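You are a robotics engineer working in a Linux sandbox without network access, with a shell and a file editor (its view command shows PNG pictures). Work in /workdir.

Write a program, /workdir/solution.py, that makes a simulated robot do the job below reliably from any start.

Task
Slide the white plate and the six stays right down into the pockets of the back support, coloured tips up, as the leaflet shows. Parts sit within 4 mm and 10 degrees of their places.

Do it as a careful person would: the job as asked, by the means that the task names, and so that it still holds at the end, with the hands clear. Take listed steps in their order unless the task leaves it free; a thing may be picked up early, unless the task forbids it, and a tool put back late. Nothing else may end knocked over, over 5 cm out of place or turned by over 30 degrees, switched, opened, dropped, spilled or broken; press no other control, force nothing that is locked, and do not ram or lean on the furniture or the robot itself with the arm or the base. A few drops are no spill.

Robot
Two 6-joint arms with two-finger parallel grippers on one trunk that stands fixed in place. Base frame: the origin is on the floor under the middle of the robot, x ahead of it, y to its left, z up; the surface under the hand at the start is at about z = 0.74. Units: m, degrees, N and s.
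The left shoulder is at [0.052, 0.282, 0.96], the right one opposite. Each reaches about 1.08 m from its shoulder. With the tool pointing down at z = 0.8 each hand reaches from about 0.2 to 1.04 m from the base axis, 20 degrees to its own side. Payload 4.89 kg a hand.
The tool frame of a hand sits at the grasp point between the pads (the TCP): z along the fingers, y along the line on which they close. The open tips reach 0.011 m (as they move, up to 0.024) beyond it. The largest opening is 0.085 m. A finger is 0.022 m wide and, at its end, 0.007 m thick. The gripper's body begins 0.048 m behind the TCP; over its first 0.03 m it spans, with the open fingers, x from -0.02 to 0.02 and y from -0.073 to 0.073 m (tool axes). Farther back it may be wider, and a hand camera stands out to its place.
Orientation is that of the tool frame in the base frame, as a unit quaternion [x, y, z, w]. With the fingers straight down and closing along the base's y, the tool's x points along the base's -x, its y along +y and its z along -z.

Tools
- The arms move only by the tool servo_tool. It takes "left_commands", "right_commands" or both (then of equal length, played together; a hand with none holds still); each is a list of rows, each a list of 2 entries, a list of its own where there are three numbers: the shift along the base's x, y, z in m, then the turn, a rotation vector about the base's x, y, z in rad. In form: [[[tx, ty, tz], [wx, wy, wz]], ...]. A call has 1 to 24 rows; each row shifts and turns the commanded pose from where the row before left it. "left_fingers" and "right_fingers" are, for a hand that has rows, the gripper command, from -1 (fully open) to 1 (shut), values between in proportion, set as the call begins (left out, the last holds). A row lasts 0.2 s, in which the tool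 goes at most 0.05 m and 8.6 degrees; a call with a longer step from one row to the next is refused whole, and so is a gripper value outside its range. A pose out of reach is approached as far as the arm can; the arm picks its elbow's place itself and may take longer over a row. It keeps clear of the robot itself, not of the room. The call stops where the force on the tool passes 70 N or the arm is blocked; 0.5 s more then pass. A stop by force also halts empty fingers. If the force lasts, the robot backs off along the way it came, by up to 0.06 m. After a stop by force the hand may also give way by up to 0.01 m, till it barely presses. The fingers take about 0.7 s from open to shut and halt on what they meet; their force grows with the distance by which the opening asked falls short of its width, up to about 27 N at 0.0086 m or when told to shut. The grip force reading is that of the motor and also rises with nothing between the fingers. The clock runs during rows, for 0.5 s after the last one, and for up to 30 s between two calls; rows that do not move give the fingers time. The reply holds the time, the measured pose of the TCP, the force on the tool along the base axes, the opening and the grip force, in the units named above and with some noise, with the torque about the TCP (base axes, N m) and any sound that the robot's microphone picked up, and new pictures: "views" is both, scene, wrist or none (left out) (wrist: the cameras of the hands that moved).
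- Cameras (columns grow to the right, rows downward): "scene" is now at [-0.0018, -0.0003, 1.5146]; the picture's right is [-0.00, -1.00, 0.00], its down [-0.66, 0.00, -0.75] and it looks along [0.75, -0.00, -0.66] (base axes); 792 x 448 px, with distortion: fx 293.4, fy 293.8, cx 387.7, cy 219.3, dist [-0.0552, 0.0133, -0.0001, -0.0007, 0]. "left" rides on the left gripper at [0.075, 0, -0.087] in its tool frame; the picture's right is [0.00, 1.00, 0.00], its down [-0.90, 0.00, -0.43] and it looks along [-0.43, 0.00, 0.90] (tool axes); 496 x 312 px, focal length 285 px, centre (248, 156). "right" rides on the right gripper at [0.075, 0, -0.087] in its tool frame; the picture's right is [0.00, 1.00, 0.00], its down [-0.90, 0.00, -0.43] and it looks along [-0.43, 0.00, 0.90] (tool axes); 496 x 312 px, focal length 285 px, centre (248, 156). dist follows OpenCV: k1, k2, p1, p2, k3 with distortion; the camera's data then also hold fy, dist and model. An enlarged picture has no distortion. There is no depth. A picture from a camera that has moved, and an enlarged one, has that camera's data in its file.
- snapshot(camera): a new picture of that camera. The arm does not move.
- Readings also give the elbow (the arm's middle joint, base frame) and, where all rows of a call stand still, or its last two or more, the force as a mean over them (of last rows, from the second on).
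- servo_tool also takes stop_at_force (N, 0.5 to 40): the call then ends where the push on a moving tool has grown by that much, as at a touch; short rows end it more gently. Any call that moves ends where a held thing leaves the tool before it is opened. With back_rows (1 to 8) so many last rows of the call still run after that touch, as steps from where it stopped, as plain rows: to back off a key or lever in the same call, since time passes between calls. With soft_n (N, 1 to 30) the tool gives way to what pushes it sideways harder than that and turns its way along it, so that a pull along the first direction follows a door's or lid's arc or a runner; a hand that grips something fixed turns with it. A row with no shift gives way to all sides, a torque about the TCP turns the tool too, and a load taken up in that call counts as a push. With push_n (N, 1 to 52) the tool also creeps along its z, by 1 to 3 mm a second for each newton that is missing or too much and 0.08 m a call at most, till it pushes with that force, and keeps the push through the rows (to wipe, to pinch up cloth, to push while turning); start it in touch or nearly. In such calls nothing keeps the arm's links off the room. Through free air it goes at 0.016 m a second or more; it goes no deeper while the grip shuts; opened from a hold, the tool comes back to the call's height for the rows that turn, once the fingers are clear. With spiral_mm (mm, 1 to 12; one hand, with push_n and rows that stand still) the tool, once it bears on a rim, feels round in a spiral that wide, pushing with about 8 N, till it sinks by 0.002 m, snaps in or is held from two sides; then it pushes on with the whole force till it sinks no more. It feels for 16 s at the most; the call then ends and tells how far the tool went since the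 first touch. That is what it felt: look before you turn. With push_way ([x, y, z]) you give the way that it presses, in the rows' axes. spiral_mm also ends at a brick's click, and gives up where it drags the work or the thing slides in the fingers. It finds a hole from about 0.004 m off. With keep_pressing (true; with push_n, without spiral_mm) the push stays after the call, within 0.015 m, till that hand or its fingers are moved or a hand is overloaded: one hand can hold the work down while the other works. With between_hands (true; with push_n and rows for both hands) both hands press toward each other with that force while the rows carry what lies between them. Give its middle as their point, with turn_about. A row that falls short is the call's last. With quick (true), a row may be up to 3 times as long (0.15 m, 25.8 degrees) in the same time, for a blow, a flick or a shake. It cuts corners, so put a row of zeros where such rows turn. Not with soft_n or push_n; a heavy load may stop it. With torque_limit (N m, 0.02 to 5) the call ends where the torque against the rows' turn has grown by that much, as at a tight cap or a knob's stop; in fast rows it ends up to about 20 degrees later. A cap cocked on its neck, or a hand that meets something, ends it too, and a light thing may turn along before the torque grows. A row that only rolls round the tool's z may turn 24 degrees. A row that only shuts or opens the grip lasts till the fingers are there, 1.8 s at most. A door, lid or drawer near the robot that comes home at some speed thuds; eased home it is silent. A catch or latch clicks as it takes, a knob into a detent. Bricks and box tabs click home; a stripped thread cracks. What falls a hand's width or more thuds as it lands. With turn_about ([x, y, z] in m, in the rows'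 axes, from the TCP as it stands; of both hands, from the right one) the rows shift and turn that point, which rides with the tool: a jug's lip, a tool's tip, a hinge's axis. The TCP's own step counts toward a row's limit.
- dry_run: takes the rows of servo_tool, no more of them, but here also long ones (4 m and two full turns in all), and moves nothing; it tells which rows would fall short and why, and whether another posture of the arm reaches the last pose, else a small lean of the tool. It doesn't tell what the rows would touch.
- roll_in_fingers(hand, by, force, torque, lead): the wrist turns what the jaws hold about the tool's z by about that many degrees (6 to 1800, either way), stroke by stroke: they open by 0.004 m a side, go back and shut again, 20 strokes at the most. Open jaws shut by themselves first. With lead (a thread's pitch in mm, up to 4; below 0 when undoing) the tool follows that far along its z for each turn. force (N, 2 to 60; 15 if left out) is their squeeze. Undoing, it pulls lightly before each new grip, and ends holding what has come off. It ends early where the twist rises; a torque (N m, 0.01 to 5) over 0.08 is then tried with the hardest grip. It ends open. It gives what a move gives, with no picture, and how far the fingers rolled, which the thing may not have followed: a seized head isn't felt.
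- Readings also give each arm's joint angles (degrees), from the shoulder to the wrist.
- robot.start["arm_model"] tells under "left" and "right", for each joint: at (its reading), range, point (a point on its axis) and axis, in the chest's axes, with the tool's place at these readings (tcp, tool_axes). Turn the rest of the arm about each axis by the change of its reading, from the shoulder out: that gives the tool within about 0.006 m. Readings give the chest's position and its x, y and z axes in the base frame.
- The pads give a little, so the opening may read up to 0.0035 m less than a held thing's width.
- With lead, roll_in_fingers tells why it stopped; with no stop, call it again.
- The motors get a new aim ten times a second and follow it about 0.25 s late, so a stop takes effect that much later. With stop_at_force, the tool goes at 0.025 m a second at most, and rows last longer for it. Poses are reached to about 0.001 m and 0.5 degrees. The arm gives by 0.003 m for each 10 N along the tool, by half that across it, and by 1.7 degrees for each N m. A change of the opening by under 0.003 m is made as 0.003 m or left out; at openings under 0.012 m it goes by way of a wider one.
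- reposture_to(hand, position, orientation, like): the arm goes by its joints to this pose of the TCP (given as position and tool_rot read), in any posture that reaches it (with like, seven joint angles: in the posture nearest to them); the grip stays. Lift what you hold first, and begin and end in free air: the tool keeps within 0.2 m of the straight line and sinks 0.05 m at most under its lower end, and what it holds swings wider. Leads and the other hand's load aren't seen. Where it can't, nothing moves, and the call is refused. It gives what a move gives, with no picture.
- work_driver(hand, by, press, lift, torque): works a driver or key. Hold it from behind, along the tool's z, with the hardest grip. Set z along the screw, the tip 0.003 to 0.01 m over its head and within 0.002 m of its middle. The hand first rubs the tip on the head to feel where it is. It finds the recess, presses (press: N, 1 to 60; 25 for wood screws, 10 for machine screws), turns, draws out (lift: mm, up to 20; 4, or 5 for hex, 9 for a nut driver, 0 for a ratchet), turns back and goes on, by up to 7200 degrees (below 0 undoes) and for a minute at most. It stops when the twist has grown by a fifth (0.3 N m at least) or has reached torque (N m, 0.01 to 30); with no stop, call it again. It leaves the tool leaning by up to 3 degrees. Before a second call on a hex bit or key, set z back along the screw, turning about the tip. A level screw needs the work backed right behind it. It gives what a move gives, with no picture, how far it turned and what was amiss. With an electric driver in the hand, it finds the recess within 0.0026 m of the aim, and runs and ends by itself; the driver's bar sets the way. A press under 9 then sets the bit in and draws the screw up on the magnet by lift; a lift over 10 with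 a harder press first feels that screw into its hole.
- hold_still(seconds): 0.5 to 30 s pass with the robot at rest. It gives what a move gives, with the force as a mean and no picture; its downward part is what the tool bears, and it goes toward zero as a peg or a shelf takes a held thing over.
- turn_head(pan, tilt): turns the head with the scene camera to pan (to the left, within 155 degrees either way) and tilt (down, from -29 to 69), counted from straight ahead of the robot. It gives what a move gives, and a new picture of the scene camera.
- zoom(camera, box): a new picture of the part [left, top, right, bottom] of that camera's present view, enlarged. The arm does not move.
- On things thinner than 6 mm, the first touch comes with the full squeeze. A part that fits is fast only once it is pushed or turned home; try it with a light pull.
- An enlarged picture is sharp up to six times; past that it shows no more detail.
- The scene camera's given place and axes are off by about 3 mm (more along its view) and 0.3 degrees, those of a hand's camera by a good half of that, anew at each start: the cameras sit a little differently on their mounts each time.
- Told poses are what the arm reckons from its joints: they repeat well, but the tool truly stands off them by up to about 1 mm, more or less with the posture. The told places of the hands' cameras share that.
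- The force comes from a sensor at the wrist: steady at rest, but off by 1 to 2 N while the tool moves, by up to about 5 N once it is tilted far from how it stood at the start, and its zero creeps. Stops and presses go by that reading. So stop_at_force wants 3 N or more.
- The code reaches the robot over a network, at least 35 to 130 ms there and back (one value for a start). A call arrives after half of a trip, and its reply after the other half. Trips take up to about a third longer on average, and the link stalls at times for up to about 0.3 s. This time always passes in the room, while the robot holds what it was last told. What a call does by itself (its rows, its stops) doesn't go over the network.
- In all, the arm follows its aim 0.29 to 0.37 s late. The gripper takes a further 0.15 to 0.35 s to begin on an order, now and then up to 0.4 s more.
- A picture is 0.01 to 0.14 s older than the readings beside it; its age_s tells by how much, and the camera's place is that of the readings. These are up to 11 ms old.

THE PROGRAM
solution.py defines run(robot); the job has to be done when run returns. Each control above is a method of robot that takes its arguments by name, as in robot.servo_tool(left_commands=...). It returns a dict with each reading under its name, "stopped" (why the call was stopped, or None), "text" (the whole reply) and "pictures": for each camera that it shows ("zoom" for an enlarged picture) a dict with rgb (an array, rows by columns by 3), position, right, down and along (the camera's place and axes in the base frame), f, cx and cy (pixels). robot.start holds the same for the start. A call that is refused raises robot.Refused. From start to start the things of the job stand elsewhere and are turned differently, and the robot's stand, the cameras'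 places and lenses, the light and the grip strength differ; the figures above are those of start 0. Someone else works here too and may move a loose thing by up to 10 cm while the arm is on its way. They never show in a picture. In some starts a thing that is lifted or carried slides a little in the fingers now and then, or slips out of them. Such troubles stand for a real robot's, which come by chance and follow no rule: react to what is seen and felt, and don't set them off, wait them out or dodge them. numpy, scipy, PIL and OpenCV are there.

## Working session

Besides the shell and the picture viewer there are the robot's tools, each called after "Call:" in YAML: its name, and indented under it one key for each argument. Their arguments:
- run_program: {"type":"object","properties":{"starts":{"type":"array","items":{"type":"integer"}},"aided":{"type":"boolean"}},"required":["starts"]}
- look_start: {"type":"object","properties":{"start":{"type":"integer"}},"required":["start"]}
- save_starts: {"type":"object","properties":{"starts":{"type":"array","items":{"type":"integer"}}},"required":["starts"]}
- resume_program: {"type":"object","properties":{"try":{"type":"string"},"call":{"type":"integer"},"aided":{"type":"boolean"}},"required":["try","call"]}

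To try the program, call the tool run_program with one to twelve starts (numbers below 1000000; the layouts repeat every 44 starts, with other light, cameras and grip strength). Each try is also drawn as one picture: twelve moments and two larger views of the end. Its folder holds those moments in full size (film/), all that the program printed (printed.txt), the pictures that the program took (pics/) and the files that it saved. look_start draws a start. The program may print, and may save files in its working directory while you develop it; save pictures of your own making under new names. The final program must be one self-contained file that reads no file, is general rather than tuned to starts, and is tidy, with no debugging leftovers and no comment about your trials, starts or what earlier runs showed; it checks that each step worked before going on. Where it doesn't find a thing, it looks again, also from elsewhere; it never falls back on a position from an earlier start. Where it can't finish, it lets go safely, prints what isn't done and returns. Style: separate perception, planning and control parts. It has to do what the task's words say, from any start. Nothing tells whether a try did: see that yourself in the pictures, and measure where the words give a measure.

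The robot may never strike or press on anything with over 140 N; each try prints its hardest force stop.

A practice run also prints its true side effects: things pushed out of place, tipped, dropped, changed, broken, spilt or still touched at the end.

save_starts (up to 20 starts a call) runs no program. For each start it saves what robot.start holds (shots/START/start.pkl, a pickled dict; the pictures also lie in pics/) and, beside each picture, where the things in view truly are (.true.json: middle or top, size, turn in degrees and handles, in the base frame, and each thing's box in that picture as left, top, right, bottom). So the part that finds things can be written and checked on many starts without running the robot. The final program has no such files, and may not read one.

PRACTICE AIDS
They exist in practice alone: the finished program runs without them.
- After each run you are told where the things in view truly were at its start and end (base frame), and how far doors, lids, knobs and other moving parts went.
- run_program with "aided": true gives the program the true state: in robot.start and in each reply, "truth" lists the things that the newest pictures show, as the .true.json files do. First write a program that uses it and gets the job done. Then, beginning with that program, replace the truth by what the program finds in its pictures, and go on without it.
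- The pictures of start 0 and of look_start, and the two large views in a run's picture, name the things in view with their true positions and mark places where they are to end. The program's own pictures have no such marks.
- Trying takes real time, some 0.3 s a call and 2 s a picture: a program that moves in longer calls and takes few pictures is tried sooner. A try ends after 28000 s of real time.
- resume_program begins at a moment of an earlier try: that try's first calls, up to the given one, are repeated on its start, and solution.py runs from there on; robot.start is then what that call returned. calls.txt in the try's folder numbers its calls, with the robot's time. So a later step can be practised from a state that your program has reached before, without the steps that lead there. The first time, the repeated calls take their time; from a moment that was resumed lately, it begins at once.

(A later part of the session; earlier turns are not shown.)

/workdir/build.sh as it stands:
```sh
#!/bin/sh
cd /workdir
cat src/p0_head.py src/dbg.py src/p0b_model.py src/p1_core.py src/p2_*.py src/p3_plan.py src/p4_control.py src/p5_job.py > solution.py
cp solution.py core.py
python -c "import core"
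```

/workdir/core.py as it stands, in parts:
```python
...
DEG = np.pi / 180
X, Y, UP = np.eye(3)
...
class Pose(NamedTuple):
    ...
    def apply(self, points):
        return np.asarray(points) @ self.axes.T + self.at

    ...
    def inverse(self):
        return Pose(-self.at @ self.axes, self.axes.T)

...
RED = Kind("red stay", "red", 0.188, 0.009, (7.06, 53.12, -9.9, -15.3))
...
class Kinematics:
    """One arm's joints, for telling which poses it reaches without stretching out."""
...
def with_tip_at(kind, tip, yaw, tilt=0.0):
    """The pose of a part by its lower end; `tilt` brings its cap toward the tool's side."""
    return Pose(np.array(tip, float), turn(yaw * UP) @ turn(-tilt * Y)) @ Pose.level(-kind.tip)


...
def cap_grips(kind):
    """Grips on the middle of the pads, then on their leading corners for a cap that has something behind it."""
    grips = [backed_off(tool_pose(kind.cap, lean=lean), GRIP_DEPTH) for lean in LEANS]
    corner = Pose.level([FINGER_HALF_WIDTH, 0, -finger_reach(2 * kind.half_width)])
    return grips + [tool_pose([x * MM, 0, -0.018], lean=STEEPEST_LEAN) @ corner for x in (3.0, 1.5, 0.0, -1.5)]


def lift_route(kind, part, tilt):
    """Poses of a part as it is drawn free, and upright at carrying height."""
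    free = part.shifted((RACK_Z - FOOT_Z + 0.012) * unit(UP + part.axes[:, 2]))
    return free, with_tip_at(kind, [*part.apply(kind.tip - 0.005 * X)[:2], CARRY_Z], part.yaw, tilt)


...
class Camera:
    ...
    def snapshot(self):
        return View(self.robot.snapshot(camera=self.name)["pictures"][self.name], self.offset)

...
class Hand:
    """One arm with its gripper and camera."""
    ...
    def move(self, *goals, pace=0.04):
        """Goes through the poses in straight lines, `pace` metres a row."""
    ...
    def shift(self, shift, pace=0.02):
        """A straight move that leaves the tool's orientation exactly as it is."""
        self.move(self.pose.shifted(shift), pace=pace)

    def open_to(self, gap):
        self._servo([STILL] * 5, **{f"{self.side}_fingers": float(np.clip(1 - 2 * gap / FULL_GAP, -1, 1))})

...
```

```bash
cd /workdir && cat src/p4_control.py src/p5_job.py
```

```text
# ======================================================================================
# Control: cameras and hands
# ======================================================================================

STILL = [[0.0, 0.0, 0.0], [0.0, 0.0, 0.0]]


class Setback(Exception):
    """A step did not go as it should."""


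class Camera:
    def __init__(self, robot, name):
        self.robot, self.name = robot, name
        self.offset = 0.0       # how far it sits ahead of its told place, along its view

    def snapshot(self):
        return View(self.robot.snapshot(camera=self.name)["pictures"][self.name], self.offset)

    def zoom(self, whole, point, width):
        """An enlarged picture, `width` metres wide around a point of the camera's whole view."""
        size = np.array([whole.width, whole.height])
        half = size / 2 * np.clip(width * whole.focal[0] / whole.depth(point) / whole.width, 1 / 6, 1)
        middle = np.clip(whole.project(point), half, size - half)
        box = [int(value) for value in np.r_[middle - half, middle + half]]
        return View(self.robot.zoom(camera=self.name, box=box)["pictures"]["zoom"], self.offset)


class Hand:
    """One arm with its gripper and camera."""

    def __init__(self, robot, side):
        self.robot, self.side = robot, side
        self.camera = Camera(robot, side)
        self.kinematics = Kinematics(robot.start, side)
        self.support = None     # the support's pose as this hand's camera sees it
        self.load = None        # the held part's pose in the tool frame
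        self._read(robot.start)
        self.mount = View(robot.start["pictures"][side]).told.inverse() @ self.pose

    def _read(self, reply):
        self.pose = Pose(np.array(reply[f"{self.side}_position"], float),
                         Rotation.from_quat(reply[f"{self.side}_tool_rot"]).as_matrix())
        self.gap = reply[f"{self.side}_finger_gap"]
        self.force = np.array(reply[f"{self.side}_force"], float)

    def _servo(self, rows, **options):
        """Plays the rows; gives the reason if they were cut short."""
        for first in range(0, len(rows), 24):
            reply = self.robot.servo_tool(**{f"{self.side}_commands": rows[first:first + 24]}, **options)
            self._read(reply)
            if reply["stopped"]:
                log("stopped", reply["stopped"], self.pose.at, self.force, self.gap)
                return reply["stopped"]
        return None

    def look(self):
        """The camera's whole view; it also tells the tool's pose more finely than the readings."""
        view = self.camera.snapshot()
        self.pose = view.told @ self.mount
        return view

    def move(self, *goals, pace=0.04):
        """Goes through the poses in straight lines, `pace` metres a row."""
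        poses = [self.pose]
        for goal in goals:
            here = poses[-1]
            angle = 8 * np.linalg.norm(turn_between(here, between(here, goal, 8)[0]))
            poses += between(here, goal, int(max(np.linalg.norm(goal.at - here.at) / pace, angle / (7 * DEG))) + 1)
        rows = [[(last.at - first.at).tolist(), turn_between(first, last).tolist()] for first, last in zip(poses, poses[1:])]
        stopped = self._servo(rows + [STILL])
        if stopped:
            raise Setback(f"the {self.side} arm stopped: {stopped}")

    def feel(self, *shifts, force, pace=0.005):
        """Makes the shifts slowly, without turning; tells whether a touch ended them."""
        rows = []
        for shift in shifts:
            count = int(np.linalg.norm(shift) / pace) + 1
            rows += [[(shift / count).tolist(), STILL[1]]] * count
        return bool(self._servo(rows, stop_at_force=force))

    def shift(self, shift, pace=0.02):
        """A straight move that leaves the tool's orientation exactly as it is."""
        self.move(self.pose.shifted(shift), pace=pace)

    def open_to(self, gap):
        self._servo([STILL] * 5, **{f"{self.side}_fingers": float(np.clip(1 - 2 * gap / FULL_GAP, -1, 1))})

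    def reach(self, goal):
        """Goes the last bit to a grip, ready to stop at a touch."""
        if self.feel(goal.at - self.pose.at, force=4) and np.linalg.norm(goal.at - self.pose.at) > 5 * MM:
            raise Setback("the fingers met something on their way")

    def shut_on(self, width):
        self.open_to(0)
        log("gap", self.gap / MM, self.force)
        if not max(width - 5 * MM, 2 * MM) < self.gap < width + 2 * MM:
            raise Setback("the fingers did not close on it")

    def holds(self, kind):
        return abs(self.gap - (2 * kind.half_width - MM)) < 3 * MM

    def park(self):
        self.move(parked(self.side))
        if self.gap < FULL_GAP - 5 * MM:
            self.open_to(FULL_GAP)


# ======================================================================================
# Control: the job
# ======================================================================================

class Job:
    ATTEMPTS = 8                # at each step

    def __init__(self, robot):
        self.robot = robot
        self.hands = {side: Hand(robot, side) for side in SIGN}
        self.head = Camera(robot, "scene")
        self.support = None
        self.racks = {}
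        self.done = []
        self.before = None      # the slot of the part in work, and pictures of the table with it still there

    # ---- Finding things ----

    def survey(self):
        """Whole views of the table from the head and from the parked hands."""
        return [self.head.snapshot()] + [hand.look() for hand in self.hands.values()]

    def cameras(self):
        """One camera after another for looking at the table, and last the head turned anew."""
        yield self.head
        yield from (hand.camera for hand in self.hands.values())
        self.robot.turn_head(pan=0, tilt=45)
        yield self.head

    def find_support(self):
        for camera in self.cameras():
            whole = camera.snapshot()
            rough = spot_support(camera.zoom(whole, TABLE_MIDDLE, 1.25))
            if rough is not None:
                close = camera.zoom(whole, rough.apply([0.04, 0, -0.1]), 0.5)
                found = measure_support(close, rough, self.done, 0.01)
                if found is not None:
                    self.support = at_height(close, found, MOUTH_Z)
                    return
        raise Setback("the back support is not in sight")

    def calibrate(self, hand):
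        """Measures the support with the hand's camera, and the camera's offset by the support's known height."""
        for before in (0.0, 0.03, -0.02, 0.06):
            hand.move(self.support @ tool_pose([-before, 0, 0.21], lean=LEANS[0]))
            view = hand.camera.zoom(hand.look(), self.support.apply([0.015, 0, 0]), 0.29)
            support = measure_support(view, self.support, self.done, 0.018)
            if support is not None:
                hand.camera.offset += (MOUTH_Z - support.at[2]) / view.axes[2, 2]
                hand.support = support.shifted(hand.camera.offset * view.axes[2])
                log("calibrated", hand.side, hand.camera.offset / MM, hand.support.at, hand.support.yaw / DEG, self.support.at)
                return
        raise Setback(f"the {hand.side} hand's camera does not make out the pockets")

    def find_racks(self, step, camera):
        """Notes where the racks that still hold stays are now; tells whether this step's rack was seen."""
        view = camera.zoom(camera.snapshot(), TABLE_MIDDLE, 1.25)
        seen = {side: find_rack(view, side, [step, *step.later], self.support) for side in SIGN}
        self.racks.update({side: rack for side, rack in seen.items() if rack is not None})
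        return seen[step.side] is not None

    def sight_cap(self, hand, kind, guess, search):
        view = hand.camera.zoom(hand.look(), guess.apply([0, 0, -0.02]), 0.14)
        part = measure_cap(view, kind, guess, search)
        if part is None:
            raise Setback("it is not where it was seen")
        return at_height(view, part, guess.at[2])

    def sight_loose(self, hand, kind, rough):
        """Looks at a rough pose from three sides; gives the pose of the part there, or None."""
        middle, views = rough.apply(kind.tip / 2), []
        for pose in lookouts(hand.kinematics, middle):
            hand.move(pose)
            views.append(hand.camera.zoom(hand.look(), middle, kind.length + 0.2))
        return measure_loose(views, kind, rough) if views else None

    def sight_load(self, hand, kind, swing):
        """Measures the held part anew; gives the close view of its tip."""
        for search in (swing, 12 * DEG):
            whole = hand.look()
            if not hand.holds(kind):
                raise Setback("it slipped out of the fingers")
            guess = hand.pose @ hand.load
            tip_view = hand.camera.zoom(whole, guess.apply(kind.tip), 0.085 if search < 5 * DEG else 0.15)
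            cap_view = hand.camera.zoom(whole, guess.apply([0, 0, -0.025]), 0.09)
            part = measure_held([tip_view, cap_view, whole], kind, guess, search)
            if part is not None:
                slide = (guess.inverse() @ part).apply(kind.cap) - kind.cap
                if abs(slide[2]) > 1.2 * MM: log("SLID", slide / MM, turn_between(guess, part) / DEG)
                hand.load = hand.pose.inverse() @ part
                return tip_view
        raise Setback("it is not seen in the fingers")

    def sight_tip(self, step, hand):
        """Measures the held part and its pocket in one picture; gives their poses and that picture."""
        view = self.sight_load(hand, step.kind, 1 * DEG)
        part = hand.pose @ hand.load
        support = measure_mouth(view, hand.support, self.done, (step.kind, part), 5 * MM)
        if support is None:
            raise Setback("its pocket is not seen")
        hand.support = support
        rel = step.mouth(support).inverse() @ part
        log("tip", rel.apply(step.kind.tip) / MM, Rotation.from_matrix(rel.axes).as_rotvec() / DEG)
        return part, step.mouth(support), view

    # ---- Taking a part ----

    def grip(self, hand, kind, plan, search):
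        """Closes in on a part's cap by sight, and shuts the fingers on it."""
        hand.open_to(plan.opening)
        hand.move(approach(plan.part @ plan.grip)[0], backed_off(plan.part @ plan.grip, STAND_OFF))
        part = self.sight_cap(hand, kind, plan.part, search)
        hand.move(backed_off(part @ plan.grip, 0.04))
        part = self.sight_cap(hand, kind, part, 0.005)
        hand.reach(part @ plan.grip)
        part = self.sight_cap(hand, kind, part, 0.005)
        log("grip error", (part @ plan.grip).inverse().apply(hand.pose.at) / MM)
        hand.load = hand.pose.inverse() @ part
        hand.shut_on(2 * kind.half_width)

    def lift(self, hand, kind, tilt):
        part = hand.pose @ hand.load
        free, high = lift_route(kind, part, tilt)
        hand.shift(free.at - part.at, pace=0.01)
        hand.move(high @ hand.load.inverse(), pace=0.03)

    def fetch(self, step, hand):
        """Takes the part out of its rack."""
        if not any(self.find_racks(step, camera) for camera in self.cameras()):
            raise Setback("its rack is not in sight")
        slot, views = step.in_rack(self.racks[step.side]), self.survey()
        plan = plan_take(hand.kinematics, Obstacles(hand.support, self.racks, step), step.kind, slot)
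        if plan is None:
            raise Setback("the hand cannot get at it")
        try:
            self.grip(hand, step.kind, plan, 0.018)
        finally:
            self.before = (slot, views) if hand.load is not None else None
        self.lift(hand, step.kind, plan.tilt)

    def search(self, step, hand, changes):
        """The pose of a lost part, or None."""
        changes.explain(step.kind, self.before[0])
        for rough in likely_places(changes, step.kind, step.in_rack(self.racks[step.side])):
            part = self.sight_loose(hand, step.kind, rough)
            if part is not None:
                return part
        return None

    def relay(self, hand, plan):
        """Picks a fallen part up from above and lays it flat on the free table."""
        hand.open_to(plan.opening)
        hand.move(approach(plan.tool)[0], backed_off(plan.tool, STAND_OFF), backed_off(plan.tool, 0.03))
        hand.reach(plan.tool)
        hand.shut_on(plan.width)
        lifted, over, down = plan.route
        if hand.feel(lifted.at - plan.tool.at, force=10, pace=0.01):
            raise Setback("it does not come up")
        hand.move(over, down.shifted(0.02 * UP), pace=0.02)
        hand.feel(down.at - hand.pose.at, force=4)
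        hand.open_to(plan.width + 0.016)
        hand.shift((CRUISE_Z - hand.pose.at[2]) * UP, pace=0.03)
        hand.open_to(FULL_GAP)

    def retrieve(self, step, hand, changes):
        """Takes up a part that has slipped out, wherever it has come to rest."""
        kind, goal = step.kind, laid_out(step.side, hand.support)
        self.find_racks(step, self.head)
        obstacles = Obstacles(hand.support, self.racks, step)
        part = self.search(step, hand, changes)
        for _ in range(3):
            if part is None:
                raise Setback("it is nowhere to be seen")
            ready = ready_to_take(part, goal)
            plan = ready and plan_take(hand.kinematics, obstacles, kind, ready)
            if plan:
                log("NOTE take", plan.part.at, plan.grip.at / MM, plan.opening, plan.tilt / DEG)
                self.grip(hand, kind, plan, 0.006)
                self.lift(hand, kind, plan.tilt)
                return
            plan = plan_relay(hand.kinematics, obstacles, kind, part, goal)
            if plan is None:
                break
            log("NOTE relay", part.inverse().apply(plan.tool.at) / MM, plan.tool.axes[:, 2], plan.width, plan.opening, plan.route[0].at[2] - plan.tool.at[2])
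            self.relay(hand, plan)
            part = self.sight_loose(hand, kind, goal)
        raise Setback("the hand cannot get at it")

    # ---- Putting it in ----

    def enter(self, step, hand):
        """Brings the tip into the mouth of its pocket, correcting by sight at each stop."""
        kind, aim = step.kind, np.zeros(3)
        hand.move(*[part @ hand.load.inverse() for part in carry_route(step, hand.support)], pace=0.03)
        self.sight_load(hand, kind, 3 * DEG)
        hand.move(over_mouth(kind, step.mouth(hand.support), 0.015) @ hand.load.inverse(), pace=0.01)
        for _ in range(14):
            part, mouth, _ = self.sight_tip(step, hand)
            way, askew = mouth.apply(aim) - part.apply(kind.tip), turn_between(part, mouth)
            if np.linalg.norm(askew[:2]) > 0.8 * DEG or abs(askew[2]) > 1.2 * DEG:
                hand.move(over_mouth(kind, mouth, 0.012) @ hand.load.inverse(), pace=0.005)
            elif way[2] < -0.007:
                hand.shift(way + 0.0045 * UP, pace=0.005)
            elif way[2] > -0.003:
                hand.shift(way + 0.006 * UP, pace=0.005)
            elif not hand.feel(way + 0.002 * UP, np.zeros(3), -0.014 * UP, force=4, pace=0.002):
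                return
            else:
                part, mouth, view = self.sight_tip(step, hand)
                touch = mouth.inverse().apply(view.on_level(view.project(part.apply(kind.tip)), mouth.at[2]))
                log("RIM", touch / MM)
                aim[0] -= 0.5 * MM * np.sign(touch[0])
                hand.shift(0.009 * UP, pace=0.005)
        raise Setback("its tip does not find the pocket")

    def slide_down(self, step, hand):
        """Follows the part down its pocket, giving way where it binds, and lets go."""
        give = np.zeros(3)
        for force in (6, 8, 10, 12):
            part = hand.pose @ hand.load
            depth = part.at[2] - step.seated(hand.support).at[2] - RELEASE_HEIGHT
            if depth < 0.002 or not hand.feel(give, -depth * part.axes[:, 2], force=force):
                break
            if not hand.holds(step.kind):
                raise Setback("it slipped out of the fingers")
            give = 0.2 * MM * hand.force * [1, 1, 0]
        else:
            raise Setback("it jams in its pocket")
        log("down", hand.force)
        hand.open_to(2 * step.kind.half_width + 0.008)
        hand.load = None
        hand.shift(0.05 * UP)

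    def press_home(self, step, hand, proud):
        """Presses on a cap that stands at most `proud` above its seat; the touch tells that it is right down."""
        touching = step.seated(hand.support) @ tool_pose(FINGER_REACH * UP)
        hand.open_to(0)
        hand.move(touching.shifted((proud + 0.04) * UP), touching.shifted((proud + 0.008) * UP))
        for force in (5, 12, 20):
            touched = hand.feel((touching.at[2] - 0.006 - hand.pose.at[2]) * UP, force=force, pace=0.003)
            height = hand.pose.at[2] - touching.at[2]
            log("press", touched, height / MM, hand.force)
            if height < 1.5 * MM:
                break
        hand.shift(0.07 * UP)
        if not (touched and -3.5 * MM < height < 2 * MM):
            raise Setback("it is not felt at its seat")

    # ---- Getting out of trouble ----

    def lay_down(self, step, hand):
        """Lays the held part on the free table and lets go."""
        kind, goal = step.kind, laid_out(step.side, hand.support)
        upright = with_tip_at(kind, [*goal.apply(kind.tip)[:2], CARRY_Z], goal.yaw)
        hand.move(upright @ hand.load.inverse(), (goal @ cap_grips(kind)[-1]).shifted(0.1 * UP), pace=0.03)
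        hand.feel(-0.1 * UP, force=4)
        hand.load = None

    def withdraw(self, step, hand, keep):
        """Brings the hand up and away from the work; a part that it still holds is kept or laid down."""
        if hand.load is not None and hand.holds(step.kind):
            hand.shift(max(0.0, CARRY_Z - (hand.pose @ hand.load).apply(step.kind.tip)[2]) * UP, pace=0.01)
            if keep:
                return
            self.lay_down(step, hand)
        hand.load = None
        if hand.pose.at[2] < CRUISE_Z:
            hand.open_to(hand.gap + 0.01)
            hand.move(backed_off(hand.pose, STAND_OFF), approach(hand.pose)[0], pace=0.02)
        hand.park()

    # ---- The steps ----

    def attempt(self, step, hand):
        """Goes on with a step from however things stand."""
        if self.before is None:
            self.fetch(step, hand)
        elif hand.load is None:
            changes = Changes(self.before[1], self.survey())
            height = changes.height_in_pocket(step.mouth(hand.support))
            log("NOTE in pocket", height)
            if height > CAP_HEIGHT / 2:
                return self.press_home(step, hand, height)
            self.retrieve(step, hand, changes)
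        self.enter(step, hand)
        self.slide_down(step, hand)
        return self.press_home(step, hand, RELEASE_HEIGHT)

    def place(self, step):
        hand, self.before = self.hands[step.side], None
        for count in range(1, self.ATTEMPTS + 1):
            try:
                self.attempt(step, hand)
                self.done.append(step)
                return hand.park()
            except (Setback, self.robot.Refused) as trouble:
                print(f"The {step}: {trouble}")
                log("FAILED", trouble)
                self.withdraw(step, hand, keep=count % 2 == 1)
        raise Setback(f"the {step} could not be put in")

    def check(self):
        """Strikes off any part whose cap does not show at its seat."""
        unseen = self.done
        for camera in self.cameras():
            view = camera.zoom(camera.snapshot(), self.support.at, 0.45)
            unseen = [step for step in unseen if not has_colour(view, step.kind, step.seated(self.support))]
            log("unseen", [str(step) for step in unseen])
            if not unseen:
                break
        self.done = [step for step in self.done if step not in unseen]

    def work(self):
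        for hand in self.hands.values():
            hand.park()
        self.find_support()
        for hand in self.hands.values():
            self.calibrate(hand)
            hand.park()
        for step in STEPS:
            log("=====", str(step))
            self.place(step)
        self.check()


def run(robot):
    robot = Counted(robot)
    job = Job(robot)
    try:
        job.work()
    except (Setback, robot.Refused) as trouble:
        print(f"Stopped: {trouble}")
    left = [str(step) for step in STEPS if step not in job.done]
    print("Not done: " + ", ".join(left) if left else "The plate and all six stays are right down in their pockets.")
```

```bash
cd /workdir && cat dev_drop.py rs.py summ.py pick.py tile.py t_plan.py; ls runs shots
```

```text
def run(robot):
    robot = Counted(robot)
    rng = np.random.default_rng(int(abs(robot.start["left_position"][0]) * 1e4 + abs(robot.start["right_position"][1]) * 1e5) + SEED)
    state = dict(rows=None, step=None)
    servo, place, survey, lift = Hand._servo, Job.place, Job.survey, Job.lift

    def my_place(self, step):
        state.update(rows=int(rng.integers(LOW, HIGH)), step=step, armed=False)
        try:
            place(self, step)
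        except Setback as e:
            log("FAILED STEP", e)

    def my_lift(self, hand, kind, tilt):
        state["armed"] = True
        lift(self, hand, kind, tilt)

    def my_servo(self, rows, **options):
        if state["rows"] is not None and state["armed"] and self.load is not None and not options:
            k = state["rows"]
            if k < len(rows) - 1:
                state["rows"] = None
                if k: servo(self, rows[:k])
                servo(self, (rows[k:] + [STILL] * 4)[:4], **{f"{self.side}_fingers": -1.0})
                log("NOTE drop", self.pose.at)
                return "dropped on purpose"
            state["rows"] = k - len(rows) + 1
        return servo(self, rows, **options)

    def my_survey(self):
        if self.before is not None:
            for t in self.robot.snapshot(camera="scene").get("truth") or []:
                if t["name"].startswith(state["step"].kind.colour if state["step"].kind is not PLATE else "lumbar"):
                    log("truth", t["centre"], t["yaw"], t["tilt"], t["foot_top_z"])
        return survey(self)

    Hand._servo, Job.place, Job.survey, Job.lift = my_servo, my_place, my_survey, my_lift
    Job.ATTEMPTS = 4
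    job = Job(robot)
    try:
        job.work()
    except (Setback, robot.Refused) as trouble:
        print(f"Stopped: {trouble}")
import sys,re,glob
keep=sys.argv[2].split(',') if len(sys.argv)>2 else None
for f in sorted(glob.glob(f'runs/{sys.argv[1]}/log.txt')):
    print('#',f.split('/')[1]);on=True;seen=set();rec=False
    for l in open(f):
        w=l.split()
        if w[1]=='=====':
            tag=w[2][0]+w[3][0];on=keep is None or tag in keep;rec=False
            if on: print('==',tag)
        if not on or not w[0].isdigit(): continue
        l=re.sub(r'\s+',' ',l.strip()).replace('[ ','[')
        if 'on purpose' in l: rec=True;continue
        if w[1]=='truth':
            if l.endswith('0.972]') or '0.748, 0.9' in l or '0.748, 0.88' in l or float(l.split(',')[-1][:-1])>0.942: continue
        if w[1]=='NOTE' and w[2] in('drop',) or 'in pocket 0.0' ==l[-13:]: continue
        if w[1] in('truth','spot','NOTE','FAILED','RIM','SLID') or (w[1]=='gap' and rec): print(l[:110])
        if w[1]=='loose': print(l[:120])
        if w[1]=='stopped' and ('changed by as much' not in l): print(w[0],'  at',l[l.index('['):])
import sys,re,glob,numpy as np
def nums(l): return [float(x) for x in re.findall(r'-?\d+\.?\d*(?:e-?\d+)?',l)]
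for f in sorted(glob.glob(f'runs/{sys.argv[1]}_*/log.txt'),key=lambda f:int(re.search(r'start(\d+)',f).group(1))):
    print(f.split('/')[1],end=': ');k=0
    for l in open(f):
        w=l.split();n=nums(l)
        if w[1]=='=====': print('|',w[2][0]+w[3][0],end=' ');k=0
        if w[1]=='tip':
            k+=1
            if k>2: print('+',end='')
        if w[1]=='SLID': print(f'slid{n[3]:.1f}@{k}',end=' ')
        if w[1]=='RIM': print(f'RIM{n[1]:.1f},{n[2]:.1f}',end=' ')
        if w[1] in('FAILED','TEXT','NOTE'): print('<'+l.strip()[:150]+'>',end=' ')
        if w[1]=='stopped' and 'changed by as much' not in l: print('<'+l.strip()[:150]+'>',end=' ')
        if w[1]=='down' and np.linalg.norm(n[1:])>3: print(f'F{np.linalg.norm(n[1:]):.0f}',end=' ')
        if w[1]=='press' and abs(n[1])>1.2: print('P',n[1],end=' ')
        if w[1]=='support' and n[-2]<0.85*n[-1]: print(f'sup{n[-2]:.0f}/{n[-1]:.0f}',end=' ')
        if w[1]=='mouth' and n[-2]<0.8*n[-1]: print(f'mouth{n[-2]:.0f}/{n[-1]:.0f}',end=' ')
        if w[1]=='held' and min(n[-3:])<0.7: print(f'held{n[-3:]}',end=' ')
        if w[1]=='upright' and (n[-1]<0.75 or w[-1]!='True'): print(f'up{n[-1]}{w[-1]}',end=' ')
    print()
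import sys,re,glob
# picture files of the given call numbers: pick.py run call...
run=sys.argv[1]
calls=[l.split() for l in open(f'runs/{run}/calls.txt')]
shots=[int(c[0]) for c in calls if c[-1] in('snapshot','zoom','turn_head')]
pics=[f for f in sorted(glob.glob(f'runs/{run}/pics/*.png'),key=lambda f:int(f.split('/')[-1].split('_')[0])) if '/000_' not in f]
print(' '.join(pics[shots.index(int(c))] for c in sys.argv[2:]))
import sys,cv2,numpy as np
out=sys.argv[1];cols=int(sys.argv[2]);w=int(sys.argv[3]);g=float(sys.argv[4])
ims=[]
for f in sys.argv[5:]:
    im=cv2.imread(f)
    im=(255*(im/255.)**g).astype(np.uint8);sc=w/im.shape[1]
    im=cv2.resize(im,(w,round(im.shape[0]*sc)),interpolation=cv2.INTER_CUBIC if sc>1 else cv2.INTER_AREA)
    cv2.putText(im,f.split('/')[-1][:-4],(3,14),0,0.5,(0,0,255),1)
    ims.append(im)
H=max(i.shape[0] for i in ims);W=max(i.shape[1] for i in ims)
ims=[cv2.copyMakeBorder(i,0,H-i.shape[0],0,W-i.shape[1],0) for i in ims]
while len(ims)%cols: ims.append(np.zeros_like(ims[0]))
cv2.imwrite(out,np.vstack([np.hstack(ims[i:i+cols]) for i in range(0,len(ims),cols)]))
from core import *
import pickle,json,glob,time,core
core.log=lambda *a:None
for s in sorted(int(d.split('/')[1]) for d in glob.glob('shots/*') if d.split('/')[1].isdigit()):
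    st=pickle.load(open(f'shots/{s}/start.pkl','rb'))
    v=View(st['pictures']['scene'])
    sup=spot_support(v)
    sup=Pose.level([0.66 if sup.at[0]<0.685 else 0.71,round(sup.at[1]*20)/20,MOUTH_Z])
    T=json.load(open(glob.glob(f'shots/{s}/pics/*scene.true.json')[0]))
    T=T['things'];racks={}
    for side in SIGN:
        P={t['name'].split()[0]:np.array(t['centre']) for t in T if SIGN[side]*(t['centre'][1]-sup.at[1])>0}
        if 'red' not in P or 'yellow' not in P: print('hidden',P); break
        d=P['red']-P['yellow'];yaw=np.arctan2(d[1],d[0])
        r=Pose.level([0,0,RACK_Z],yaw);c=Step(RED,side).in_rack(r).apply(RED.tip/2)
        racks[side]=r.shifted((P['red']-c)*[1,1,0])
    if len(racks)<2: continue
    K={side:Kinematics(st,side) for side in SIGN}
    out=[];t0=time.time()
    for step in STEPS:
        p=plan_take(K[step.side],Obstacles(sup,racks,step),step.kind,step.in_rack(racks[step.side]))
        out.append('NONE' if p is None else f"{np.degrees(np.arcsin(p.grip.axes[0,2])):.0f}/{p.opening*1000:.0f}/{p.tilt/DEG:.0f}")
    print(s,sup.at,out,round(time.time()-t0,1))
runs:
002_start1
003_start0
004_start0
005_start0
006_start0
007_start0
008_start0
009_start0
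010_start0
011_start0
012_start0
012_start1
012_start10
012_start16
012_start17
012_start18
012_start2
012_start4
012_start5
012_start6
012_start8
012_start9
013_start0
014_start1
014_start10
014_start11
014_start12
014_start2
014_start3
014_start4
014_start5
014_start6
014_start7
014_start8
014_start9
015_start11
015_start13
015_start14
015_start15
015_start16
015_start17
015_start18
015_start19
015_start46
015_start47
015_start7
015_start8
016_start0
016_start1
016_start12
016_start15
016_start4
016_start5
016_start6
016_start8
017_start13
017_start17
017_start47
018_start0
018_start1
018_start4
018_start5
019_start1
019_start5
020_start5

shots:
0
1
10
11
12
13
14
15
16
17
18
19
2
3
4
5
6
7
8
9
```

View /workdir/start0/pics/000_scene.png

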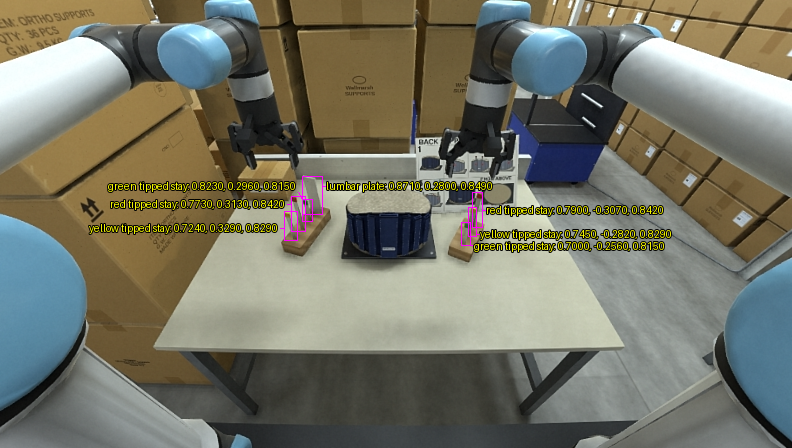

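```bash
cd /workdir && cat dev_x.py; python rs.py '018_start5' | head -120; cat runs/020_start5/log.txt | tail -30; ls runs/020_start5 runs/020_start5/film
```

```text
def run(robot):
    st = robot.start
    pose = Pose(np.array(st["right_position"]), Rotation.from_quat(st["right_tool_rot"]).as_matrix())
    grip = cap_grips(RED)[3]
    part = pose @ grip.inverse()
    free, high = lift_route(RED, part, 2 * DEG)
    poses = [pose, *between(pose, free @ grip, 2), *between(free @ grip, high @ grip, 14)]
    robot.zoom(camera="right", box=[148, 150, 348, 276])
    for a, b in list(zip(poses, poses[1:]))[:8]:
        r = robot.servo_tool(right_commands=[[(b.at - a.at).tolist(), turn_between(a, b).tolist()]])
        robot.zoom(camera="right", box=[148, 150, 348, 276])
        print(r["stopped"], r["right_finger_gap"], r["right_finger_force"], r["right_force"], r["right_torque"], [(t["centre"], t["tilt"]) for t in robot.snapshot(camera="right")["truth"] if "red" in t["name"]])
# 018_start5
== wp
34 truth [0.971, 0.365, 0.743] -118.0 89 [0.738, 0.748]
39 spot 0.5848 [0.96 0.369 0.754] [0.873 -0.487 0.001] 1451
48 loose [0.584 0.637 0.639] [0.879 0.415 0.744] [-0.879 0.477 -0.002] [-0.476 -0.876 0.075] [1 1 1]
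48 NOTE relay [-19.69 0. -10. ] [-0.034 -0.067 -0.997] 0.05 0.07 0.28
52 gap 50.0 [0.3 -0.8 -0.2]
69 loose [0.662 0.594 0.66 ] [0.481 0.138 0.743] [0.34 0.94 -0.002] [-0.938 0.34 0.063] [1 1 1]
69 NOTE take [0.481 0.138 0.744] [-15.47 0. -3.57] 0.076 2.0
80 gap 50.0 [3.6 0. -4.1]
86 SLID [-0.01 -1. -2.83] [0.635 -0.145 1.023]
== lr
126 truth [0.73, 0.244, 0.743] -51.0 89 [0.738, 0.748]
131 spot 0.8301 [0.719 0.24 0.747] [0.762 0.648 0.001] 858
140 loose [0.485 0.721 0.718] [0.656 0.185 0.744] [-0.775 -0.632 0. ] [-0.599 0.734 0.319] [1 1 1]
140 NOTE relay [19.82 6.67 -10. ] [-0. -0. -1.] 0.018 0.038 0.28
144 gap 18.1 [0.1 -1.2 -0.7]
161 loose [0.752 0.499 0.75 ] [0.481 0.14 0.744] [0.347 0.938 0. ] [-0.889 0.329 0.318] [1 1 1]
161 NOTE take [0.481 0.14 0.744] [-16.78 0. -0.63] 0.044 2.0
172 gap 18.1 [4.4 -0.8 -3.4]
== rr
219 truth [0.546, -0.282, 0.743] -77.0 89 [0.738, 0.748]
224 spot 0.6179 [0.54 -0.28 0.748] [-0.973 -0.231 0. ] 209
233 loose [0.687 0.484 0.688] [0.455 -0.304 0.743] [-0.974 -0.227 -0. ] [-0.224 0.961 0.163] [1 1 1]
233 NOTE relay [21.62 3.56 -10. ] [0. 0. -1.] 0.018 0.038 0.03
237 gap 18.1 [-0.1 0.1 0. ]
252 loose [0.703 0.494 0.702] [0.488 -0.143 0.745] [0.353 -0.936 -0. ] [0.865 0.327 -0.382] [1 1 1]
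252 NOTE take [0.488 -0.143 0.744] [-16.78 0. -0.63] 0.044 2.0
263 gap 18.1 [2.1 8.2 0.8]
265   at [0.479 -0.123 0.879] [1.1 5.4 -0.5] 0.0
265 FAILED the right arm stopped: stopped in row 4 (right hand): the held thing left the tool; the commanded p
270 truth [0.459, -0.072, 0.743] 20.0 89 [0.738, 0.748]
275 spot 0.9604 [0.455 -0.07 0.748] [-0.349 0.937 -0. ] 577
284 loose [0.482 0.694 0.694] [0.493 -0.161 0.745] [0.356 -0.934 -0.003] [0.863 0.33 -0.383] [1 1 1]
284 NOTE take [0.493 -0.161 0.744] [-16.78 0. -0.63] 0.044 2.0
295 gap 18.1 [2.4 8. 0.8]
297   at [0.464 -0.089 0.97 ] [0.2 2.6 -0.8] 0.0
297 FAILED the right arm stopped: stopped in row 8 (right hand): the held thing left the tool; the commanded p
302 truth [0.453, -0.056, 0.743] 20.0 89 [0.738, 0.748]
307 spot 0.961 [0.449 -0.054 0.747] [0.351 -0.936 -0. ] 576
316 loose [0.677 0.468 0.674] [0.486 -0.145 0.744] [0.352 -0.936 -0. ] [-0.881 -0.331 0.339] [1 1 1]
316 NOTE take [0.486 -0.145 0.744] [-16.78 0. -0.63] 0.044 2.0
327 gap 18.1 [3.1 8.7 1.6]
== ly
379 spot 0.1414 [0.828 0.217 0.866] [0.651 -0.215 -0.728] 10
388 loose [0.527 0.268 0.406] [0.8 0.223 0.911] [0.007 0.069 0.998] [-0.494 0.868 -0.056] [0 1 1]
388 NOTE take [0.8 0.223 0.911] [-2.76 -0. -0.39] 0.044 2.0
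399 gap 18.1 [-1.7 -0.3 0.6]
== ry
449 truth [0.604, -0.073, 0.743] -146.0 89 [0.738, 0.748]
454 spot 0.9277 [0.595 -0.066 0.747] [-0.558 0.83 -0. ] 679
463 loose [0.711 0.498 0.71 ] [0.558 -0.006 0.744] [-0.563 0.826 0.001] [0.78 0.532 -0.329] [1 1 1]
463 NOTE relay [19.75 -6.87 -10. ] [-0.001 0.001 -1. ] 0.018 0.038 0.03
468 gap 18.1 [-0.2 -0.4 0.5]
484 loose [0.717 0.513 0.717] [0.489 -0.143 0.744] [0.346 -0.938 -0.001] [0.878 0.324 -0.353] [1 1 1]
484 NOTE take [0.489 -0.143 0.744] [-16.78 0. -0.63] 0.044 2.0
495 gap 18.1 [2.9 8.2 1.6]
== lg
545 spot 0.0204 [0.727 -0.027 0.805] [-0.069 -0.241 0.968] 6
554 loose [0.487 0.385 0.471] [0.891 0.27 0.885] [-0.002 0.007 1. ] [-0.566 0.824 -0.007] [1 1 1]
554 NOTE take [0.891 0.27 0.885] [-2.76 -0. -0.39] 0.044 2.0
565 gap 18.1 [-1.9 -0.7 -0.5]
== rg
614 truth [0.577, -0.289, 0.743] -47.0 89 [0.738, 0.748]
614 truth [0.706, 0.072, 0.863] -136.0 0 [0.795, 0.93]
619 spot 0.6237 [0.571 -0.288 0.747] [0.753 0.659 -0. ] 172
628 loose [0.505 0.689 0.69 ] [0.529 -0.336 0.745] [-0.732 -0.681 0.003] [0.632 -0.681 -0.369] [1 1 1]
628 NOTE relay [-18.51 -7.36 -10. ] [-0.002 -0.002 -1. ] 0.018 0.038 0.03
632 gap 18.1 [0.1 0.2 0.1]
647 loose [0.681 0.499 0.68 ] [0.488 -0.141 0.745] [0.35 -0.937 0.001] [0.861 0.322 -0.394] [1 1 1]
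647 NOTE take [0.488 -0.141 0.744] [-16.78 0. -0.63] 0.044 2.0
658 gap 18.1 [3.4 8.6 1.3]
660   at [0.483 -0.13 0.872] [1. 5.5 -0.8] 0.0
660 FAILED the right arm stopped: stopped in row 4 (right hand): the held thing left the tool; the commanded p
665 truth [0.472, -0.099, 0.743] 24.0 89 [0.738, 0.748]
665 truth [0.706, 0.072, 0.863] -136.0 0 [0.795, 0.93]
670 spot 0.9608 [0.468 -0.099 0.747] [-0.393 0.919 -0.003] 449
679 loose [0.482 0.654 0.655] [0.5 -0.162 0.745] [0.408 -0.913 0.001] [-0.845 -0.377 0.38 ] [1 1 1]
679 NOTE take [0.5 -0.162 0.744] [-16.78 0. -0.63] 0.044 2.0
690 gap 18.1 [3.5 8.8 2. ]
692   at [0.489 -0.139 0.895] [0.9 4.7 -0.5] 0.0
692 FAILED the right arm stopped: stopped in row 5 (right hand): the held thing left the tool; the commanded p
697 truth [0.45, -0.12, 0.743] 12.0 89 [0.738, 0.748]
697 truth [0.706, 0.072, 0.863] -136.0 0 [0.795, 0.93]
702 spot 0.8952 [0.445 -0.116 0.748] [0.231 -0.973 0.007] 368
711 loose [0.686 0.498 0.688] [0.465 -0.187 0.744] [0.22 -0.976 -0.002] [0.909 0.205 -0.363] [1 1 1]
711 NOTE relay [-19.49 -7.58 -10. ] [-0. 0.002 -1. ] 0.018 0.038 0.03
715 gap 18.1 [0.1 0.5 0.2]
717   at [0.482 -0.131 0.785] [0.8 0.6 0.1] 0.0
717 FAILED the right arm stopped: stopped in row 5 (right hand): the held thing left the tool; the commanded p
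721 FAILED STEP the right green stay could not be put in
runs/020_start5:
calls.txt
film
film.png
pics
printed.txt
solution.py

runs/020_start5/film:
00_0s.png
01_20s.png
02_45s.png
03_70s.png
04_95s.png
05_115s.png
06_147s.png
07_176s.png
08_223s.png
09_267s.png
10_334s.png
11_390s.pngcat: runs/020_start5/log.txt: No such file or directory
```

```bash
cd /workdir && for r in 012 014 015 017; do echo "## $r"; python summ.py $r | cut -c1-420; done; grep -l "left the tool" runs/01[2457]*/log.txt | while read f; do echo $f; grep -B6 -A1 "left the tool" $f | cut -c1-260 | head -9; done
```

```text
## 012
## 014
014_start1: | wp +| lr +| rr +| ly +| ry +| lg sup35/42 sup31/38 +| rg held[1.0, 0.5, 0.964] +F6 
014_start2: | wp +| lr +| rr sup55/66 +F6 | ly +| ry held[1.0, 0.5, 1.0] sup36/45 +F6 | lg held[1.0, 0.5, 1.0] +| rg held[1.0, 0.5, 1.0] sup12/25 sup14/41 
014_start3: | wp +| lr +| rr +| ly +F6 | ry sup37/44 +| lg sup35/42 ++
014_start4: | wp +| lr +| rr +| ly held[1.0, 0.625, 1.0] sup37/47 +| ry held[1.0, 0.5, 1.0] +| lg held[1.0, 0.5, 1.0] sup27/33 sup32/38 +F4 | rg held[1.0, 0.5, 1.0] held[1.0, 0.5, 0.964] held[1.0, 0.5, 1.0] sup31/37 +
014_start5: | wp +| lr +| rr sup29/70 
014_start6: | wp +F4 | lr +| rr +| ly +| ry +| lg sup31/37 +| rg +
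014_start7: | wp +| lr +| rr +| ly +| ry +| lg sup30/36 sup35/42 sup31/38 +F3 | rg ++
014_start8: | wp held[1.0, 0.625, 0.893] +
014_start9: | wp +| lr +| rr +| ly +F3 | ry +F5 | lg sup31/37 +| rg held[1.0, 0.5, 0.964] +
014_start10: | wp +| lr +| rr +F6 | ly +| ry +| lg +| rg held[1.0, 0.5, 1.0] +
014_start11: | wp +F5 | lr +| rr +F4 | ly +| ry +F6 | lg +| rg sup33/39 +F3 
014_start12: | wp +| lr +F6 | rr +F5 | ly +| ry +F4 | lg sup21/26 sup32/38 +| rg +F5 
## 015
015_start7: | wp slid-9.4@0 | lr | rr | ly | ry F6 | lg | rg slid-1.2@0 
015_start8: | wp | lr | rr | ly F4 P -1.213 | ry | lg P -1.2413 | rg held[1.0, 0.5, 1.0] held[1.0, 0.5, 1.0] 
015_start11: | wp slid-5.2@0 | lr | rr F6 | ly slid-2.4@0 F5 | ry slid-4.7@0 F4 | lg slid-1.3@0 | rg 
015_start13: | wp <30 TEXT heard: thud> <30 stopped stopped in row 12 (left hand): the held thing left the tool; the commanded pose is now the measured one [0.625 0.133 1.188] [-0.3  2.   0. > <30 FAILED the left arm stopped: stopped in row 12 (left hand): the held thing left the tool; the commanded pose is now the measured one> 
015_start14: | wp slid1.5@0 | lr | rr F4 | ly | ry | lg | rg 
015_start15: | wp | lr | rr | ly | ry | lg | rg 
015_start16: | wp | lr | rr | ly | ry | lg F4 | rg 
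015_start17: | wp | lr <65 stopped stopped in row 6 (left hand): the held thing left the tool; the commanded pose is now the measured one [0.627 0.276 0.984] [ 0.8 -0.2 -0.4]> <65 FAILED the left arm stopped: stopped in row 6 (left hand): the held thing left the tool; the commanded pose is now the measured one> 
015_start18: | wp | lr | rr | ly | ry P -1.2746 | lg | rg P -1.479 
015_start19: | wp held[1.0, 0.0, 0.958] held[1.0, 0.0, 1.0] <36 FAILED the white plate is not seen in the fingers> 
015_start46: | wp F7 | lr | rr | ly | ry F4 | lg P -1.2078 | rg 
015_start47: | wp F4 | lr <67 TEXT heard: thud, thud> <67 stopped stopped in row 10 (left hand): the held thing left the tool; the commanded pose is now the measured one [0.636 0.21  1.162] [ 0.1 -0.6  0.4> <67 FAILED the left arm stopped: stopped in row 10 (left hand): the held thing left the tool; the commanded pose is now the measured one> 
## 017
017_start13: | wp | lr | rr slid-2.1@0 | ly | ry F3 | lg | rg 
017_start17: | wp slid1.2@0 | lr slid-3.2@0 | rr | ly | ry slid-3.2@0 | lg slid-1.7@0 | rg 
017_start47: | wp | lr <72 TEXT heard: thud> <72 stopped stopped in row 8 (left hand): the held thing left the tool; the commanded pose is now the measured one [0.707 0.399 1.178] [-0.2 -1.2 -0.2]> <72 FAILED the left arm stopped: stopped in row 8 (left hand): the held thing left the tool; the commanded pose is now the measured one> <77 NOTE in pocket 0.0> <88 NOTE take [0.722 0.395 0.948] [-2.76 -0.   -0.39] 0.044 2
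runs/015_start13/log.txt
16 rack left 1.4141 (array([0.719, 0.333, 0.785]), np.float64(12.0))
20 upright [0.791 0.35  0.95 ] [-0.12 -1.9  12.63] 1.0 True
23 upright [0.791 0.35  0.95 ] [-0.13 -1.92 12.53] 1.0 True
26 upright [0.79 0.35 0.95] [-0.09 -1.95 11.42] 1.0 True
26 grip error [ 0.318 -0.542  0.513]
30 TEXT heard: thud
30 stopped stopped in row 12 (left hand): the held thing left the tool; the commanded pose is now the measured one [0.625 0.133 1.188] [-0.3  2.   0. ] 0.0
30 FAILED the left arm stopped: stopped in row 12 (left hand): the held thing left the tool; the commanded pose is now the measured one
runs/015_start17/log.txt
51 ===== left red stay
53 rack left 1.4158 (array([0.668, 0.274, 0.785]), np.float64(3.0))
57 upright [0.634 0.276 0.933] [-0.04 -1.86  2.78] 0.9615 True
60 upright [0.635 0.277 0.933] [-0.04 -1.84  2.85] 1.0 True
63 upright [0.634 0.277 0.934] [-0.11 -1.75  3.26] 1.0 True
63 grip error [-0.717  0.11   0.017]
65 stopped stopped in row 6 (left hand): the held thing left the tool; the commanded pose is now the measured one [0.627 0.276 0.984] [ 0.8 -0.2 -0.4] 0.0
65 FAILED the left arm stopped: stopped in row 6 (left hand): the held thing left the tool; the commanded pose is now the measured one
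runs/015_start47/log.txt
53 rack left 1.5501 (array([0.74 , 0.398, 0.785]), np.float64(-7.499999999999999))
57 upright [0.718 0.398 0.935] [-0.2  -1.88 -8.  ] 1.0 True
60 upright [0.717 0.398 0.935] [-0.32 -1.79 -7.97] 1.0 True
63 upright [0.717 0.398 0.936] [-0.32 -1.64 -8.35] 1.0 True
63 grip error [0.793 0.345 0.291]
67 TEXT heard: thud, thud
67 stopped stopped in row 10 (left hand): the held thing left the tool; the commanded pose is now the measured one [0.636 0.21  1.162] [ 0.1 -0.6  0.4] 0.0
67 FAILED the left arm stopped: stopped in row 10 (left hand): the held thing left the tool; the commanded pose is now the measured one
runs/017_start47/log.txt
63 upright [0.717 0.398 0.934] [-0.14 -1.9  -7.57] 1.0 True
66 upright [0.717 0.398 0.935] [-0.31 -1.81 -7.71] 1.0 True
69 upright [0.717 0.398 0.936] [-0.3  -1.64 -8.16] 1.0 True
69 grip error [ 0.315 -0.599 -0.381]
70 gap 17.9 [-0.3 -0.8  0. ]
72 TEXT heard: thud
72 stopped stopped in row 8 (left hand): the held thing left the tool; the commanded pose is now the measured one [0.707 0.399 1.178] [-0.2 -1.2 -0.2] 0.0
72 FAILED the left arm stopped: stopped in row 8 (left hand): the held thing left the tool; the commanded pose is now the measured one
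77 NOTE in pocket 0.0
```

```bash
cd /workdir && sed -n 255,268p runs/018_start5/calls.txt; sed -n 1,40p runs/020_start5/printed.txt | cut -c1-250; cat > dev_x.py <<'EOF'


def run(robot):
    hand = Hand(robot, "right")
    grip = cap_grips(RED)[3]
    part = hand.pose @ grip.inverse()
    free, high = lift_route(RED, part, 2 * DEG)
    hand.open_to(0.018 - SQUEEZE)
    r = robot.hold_still(seconds=0.5)
    print(r["right_finger_gap"], r["right_finger_force"])
    try:
        hand.shift(free.at - part.at, pace=0.01)
        hand.move(high @ grip, pace=0.03)
        for _ in range(2):
            hand.move(free @ grip, pace=0.03)
            hand.move(high @ grip, pace=0.03)
        print("held", hand.gap)
    except Setback as e:
        print("lost", hand.pose.at)
EOF
./build.sh; (cat core.py; echo "SQUEEZE=0.003"; cat dev_x.py) > solution.py
```

```text
255 375.0 s snapshot
256 375.1 s zoom
257 376.2 s servo_tool
258 376.3 s snapshot
259 376.3 s zoom
260 378.9 s servo_tool
261 378.9 s snapshot
262 379.0 s zoom
263 381.3 s servo_tool
264 383.2 s servo_tool
265 384.6 s servo_tool
266 386.7 s servo_tool
267 389.8 s servo_tool
268 393.1 s servo_tool
None 0.0181 37.4 [2.0, 8.9, -0.8] [-0.4, -0.05, 0.59] [([0.666, 0.003, 0.868], 0), ([0.459, -0.07, 0.761], 89)]
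None 0.0181 38.0 [1.9, 8.3, -1.3] [-0.31, -0.05, 0.56] [([0.666, 0.003, 0.868], 0), ([0.465, -0.086, 0.778], 89)]
stopped in row 1 (right hand): the held thing left the tool; the commanded pose is now the measured one 0.0 29.2 [1.6, 7.7, -0.5] [-0.44, -0.05, 0.45] [([0.666, 0.003, 0.868], 0), ([0.46, -0.074, 0.743], 89)]
None 0.0 29.3 [1.2, 6.9, -0.8] [-0.48, -0.03, 0.35] [([0.666, 0.003, 0.868], 0), ([0.46, -0.074, 0.743], 89)]
None 0.0 28.6 [1.0, 5.7, -1.2] [-0.43, 0.01, 0.25] [([0.666, 0.003, 0.868], 0), ([0.46, -0.074, 0.743], 89)]
None 0.0 29.0 [0.6, 4.8, -0.3] [-0.45, -0.05, 0.15] [([0.666, 0.003, 0.868], 0), ([0.46, -0.074, 0.743], 89)]
None 0.0 29.0 [0.2, 4.0, -1.1] [-0.36, -0.06, 0.07] [([0.666, 0.003, 0.868], 0), ([0.46, -0.074, 0.743], 89)]
None 0.0 29.1 [0.3, 3.3, -0.6] [-0.35, -0.04, 0.06] [([0.666, 0.003, 0.868], 0), ([0.46, -0.074, 0.743], 89)]
```

Call:
resume_program:
  try: "018_start5"
  call: 262
  aided: true

```text
start 5: the program crashed; ended at 379 s after 0 calls; force stops 0; side effects: none; picture: runs/021_start5/film.png
truly, at the start (base frame, m): lumbar plate middle [0.931, 0.292, 0.849], turned -58.0 degrees; red tipped stay middle [0.842, 0.238, 0.842], turned -58.0 degrees; red tipped stay middle [0.769, -0.317, 0.842], turned -81.0 degrees; yellow tipped stay middle [0.798, 0.211, 0.829], turned -58.0 degrees; yellow tipped stay middle [0.718, -0.326, 0.829], turned -81.0 degrees; green tipped stay middle [0.667, -0.334, 0.815], turned -81.0 degrees; green tipped stay middle [0.887, 0.266, 0.815], turned -58.0 degrees; short stay holder middle [0.72, -0.325, 0.762], turned -81.0 degrees
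truly, at the end (base frame, m): lumbar plate middle [0.66, -0.05, 0.871], turned 91.0 degrees; red tipped stay middle [0.666, 0.003, 0.868], turned 74.0 degrees; red tipped stay middle [0.454, -0.054, 0.743], turned 20.0 degrees; yellow tipped stay middle [0.797, 0.21, 0.829], turned -58.0 degrees; yellow tipped stay middle [0.718, -0.326, 0.829], turned -81.0 degrees; green tipped stay middle [0.667, -0.334, 0.815], turned -81.0 degrees; green tipped stay middle [0.891, 0.268, 0.815], turned -58.0 degrees; short stay holder middle [0.72, -0.325, 0.762], turned -81.0 degrees
Traceback (most recent call last):
  File "solution.py", line 1465, in run
    hand = Hand(robot, "right")
  File "solution.py", line 1056, in __init__
    self.mount = View(robot.start["pictures"][side]).told.inverse() @ self.pose
                      ~~~~~~~~~~~~~~~~~~~~~~~^^^^^^
KeyError: 'right'
```

```bash
cd /workdir && sed -i 's/    hand = Hand(robot, "right")/    robot.start["pictures"] = robot.snapshot(camera="right")["pictures"]; robot.start.setdefault("arm_model", None); Kinematics.__init__ = lambda *a: None\n    hand = Hand(robot, "right")/' dev_x.py; (cat core.py; echo "SQUEEZE=0.003"; cat dev_x.py) > solution.py
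```

```text
(no output)
```

Call:
resume_program:
  try: "018_start5"
  call: 262
  aided: true

```text
start 5: the program ran to its end; ended at 386 s after 5 calls; force stops 0; side effects: none; picture: runs/022_start5/film.png
truly, at the start (base frame, m): lumbar plate middle [0.931, 0.292, 0.849], turned -58.0 degrees; red tipped stay middle [0.842, 0.238, 0.842], turned -58.0 degrees; red tipped stay middle [0.769, -0.317, 0.842], turned -81.0 degrees; yellow tipped stay middle [0.798, 0.211, 0.829], turned -58.0 degrees; yellow tipped stay middle [0.718, -0.326, 0.829], turned -81.0 degrees; green tipped stay middle [0.667, -0.334, 0.815], turned -81.0 degrees; green tipped stay middle [0.887, 0.266, 0.815], turned -58.0 degrees; short stay holder middle [0.72, -0.325, 0.762], turned -81.0 degrees
truly, at the end (base frame, m): lumbar plate middle [0.66, -0.05, 0.871], turned 91.0 degrees; red tipped stay middle [0.666, 0.003, 0.868], turned 74.0 degrees; red tipped stay middle [0.46, -0.069, 0.743], turned 20.0 degrees; yellow tipped stay middle [0.797, 0.21, 0.829], turned -58.0 degrees; green tipped stay middle [0.891, 0.268, 0.815], turned -58.0 degrees; short stay holder middle [0.72, -0.325, 0.762], turned -81.0 degrees
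0.0181 18.1
lost [ 0.478 -0.121  0.883]
```

```bash
cd /workdir && cat runs/022_start5/printed.txt
```

```text
0.0181 18.1
lost [ 0.478 -0.121  0.883]
```

```bash
cd /workdir && cat > dev_x.py <<'EOF'


def run(robot):
    robot.start["pictures"] = robot.snapshot(camera="right")["pictures"]; Kinematics.__init__ = lambda *a: None
    hand = Hand(robot, "right")
    grip = cap_grips(RED)[3]
    part = hand.pose @ grip.inverse()
    hand.open_to(0)
    def tell(tag):
        print(tag, hand.pose.at, hand.gap, [(t["centre"], t["tilt"]) for t in robot.snapshot(camera="right")["truth"] if "red" in t["name"]])
    try:
        tip = part.apply(RED.tip)
        for tilt in (80, 70, 60, 50, 40, 30, 20, 10, 2):
            hand.move(with_tip_at(RED, tip + 0.002 * UP, part.yaw, tilt * DEG) @ grip, pace=0.01)
            tell(tilt)
        for _ in range(4):
            hand.shift(0.05 * UP)
            tell("up")
    except Setback as e:
        tell("lost")
EOF
(cat core.py; cat dev_x.py) > solution.py
```

```text
(no output)
```

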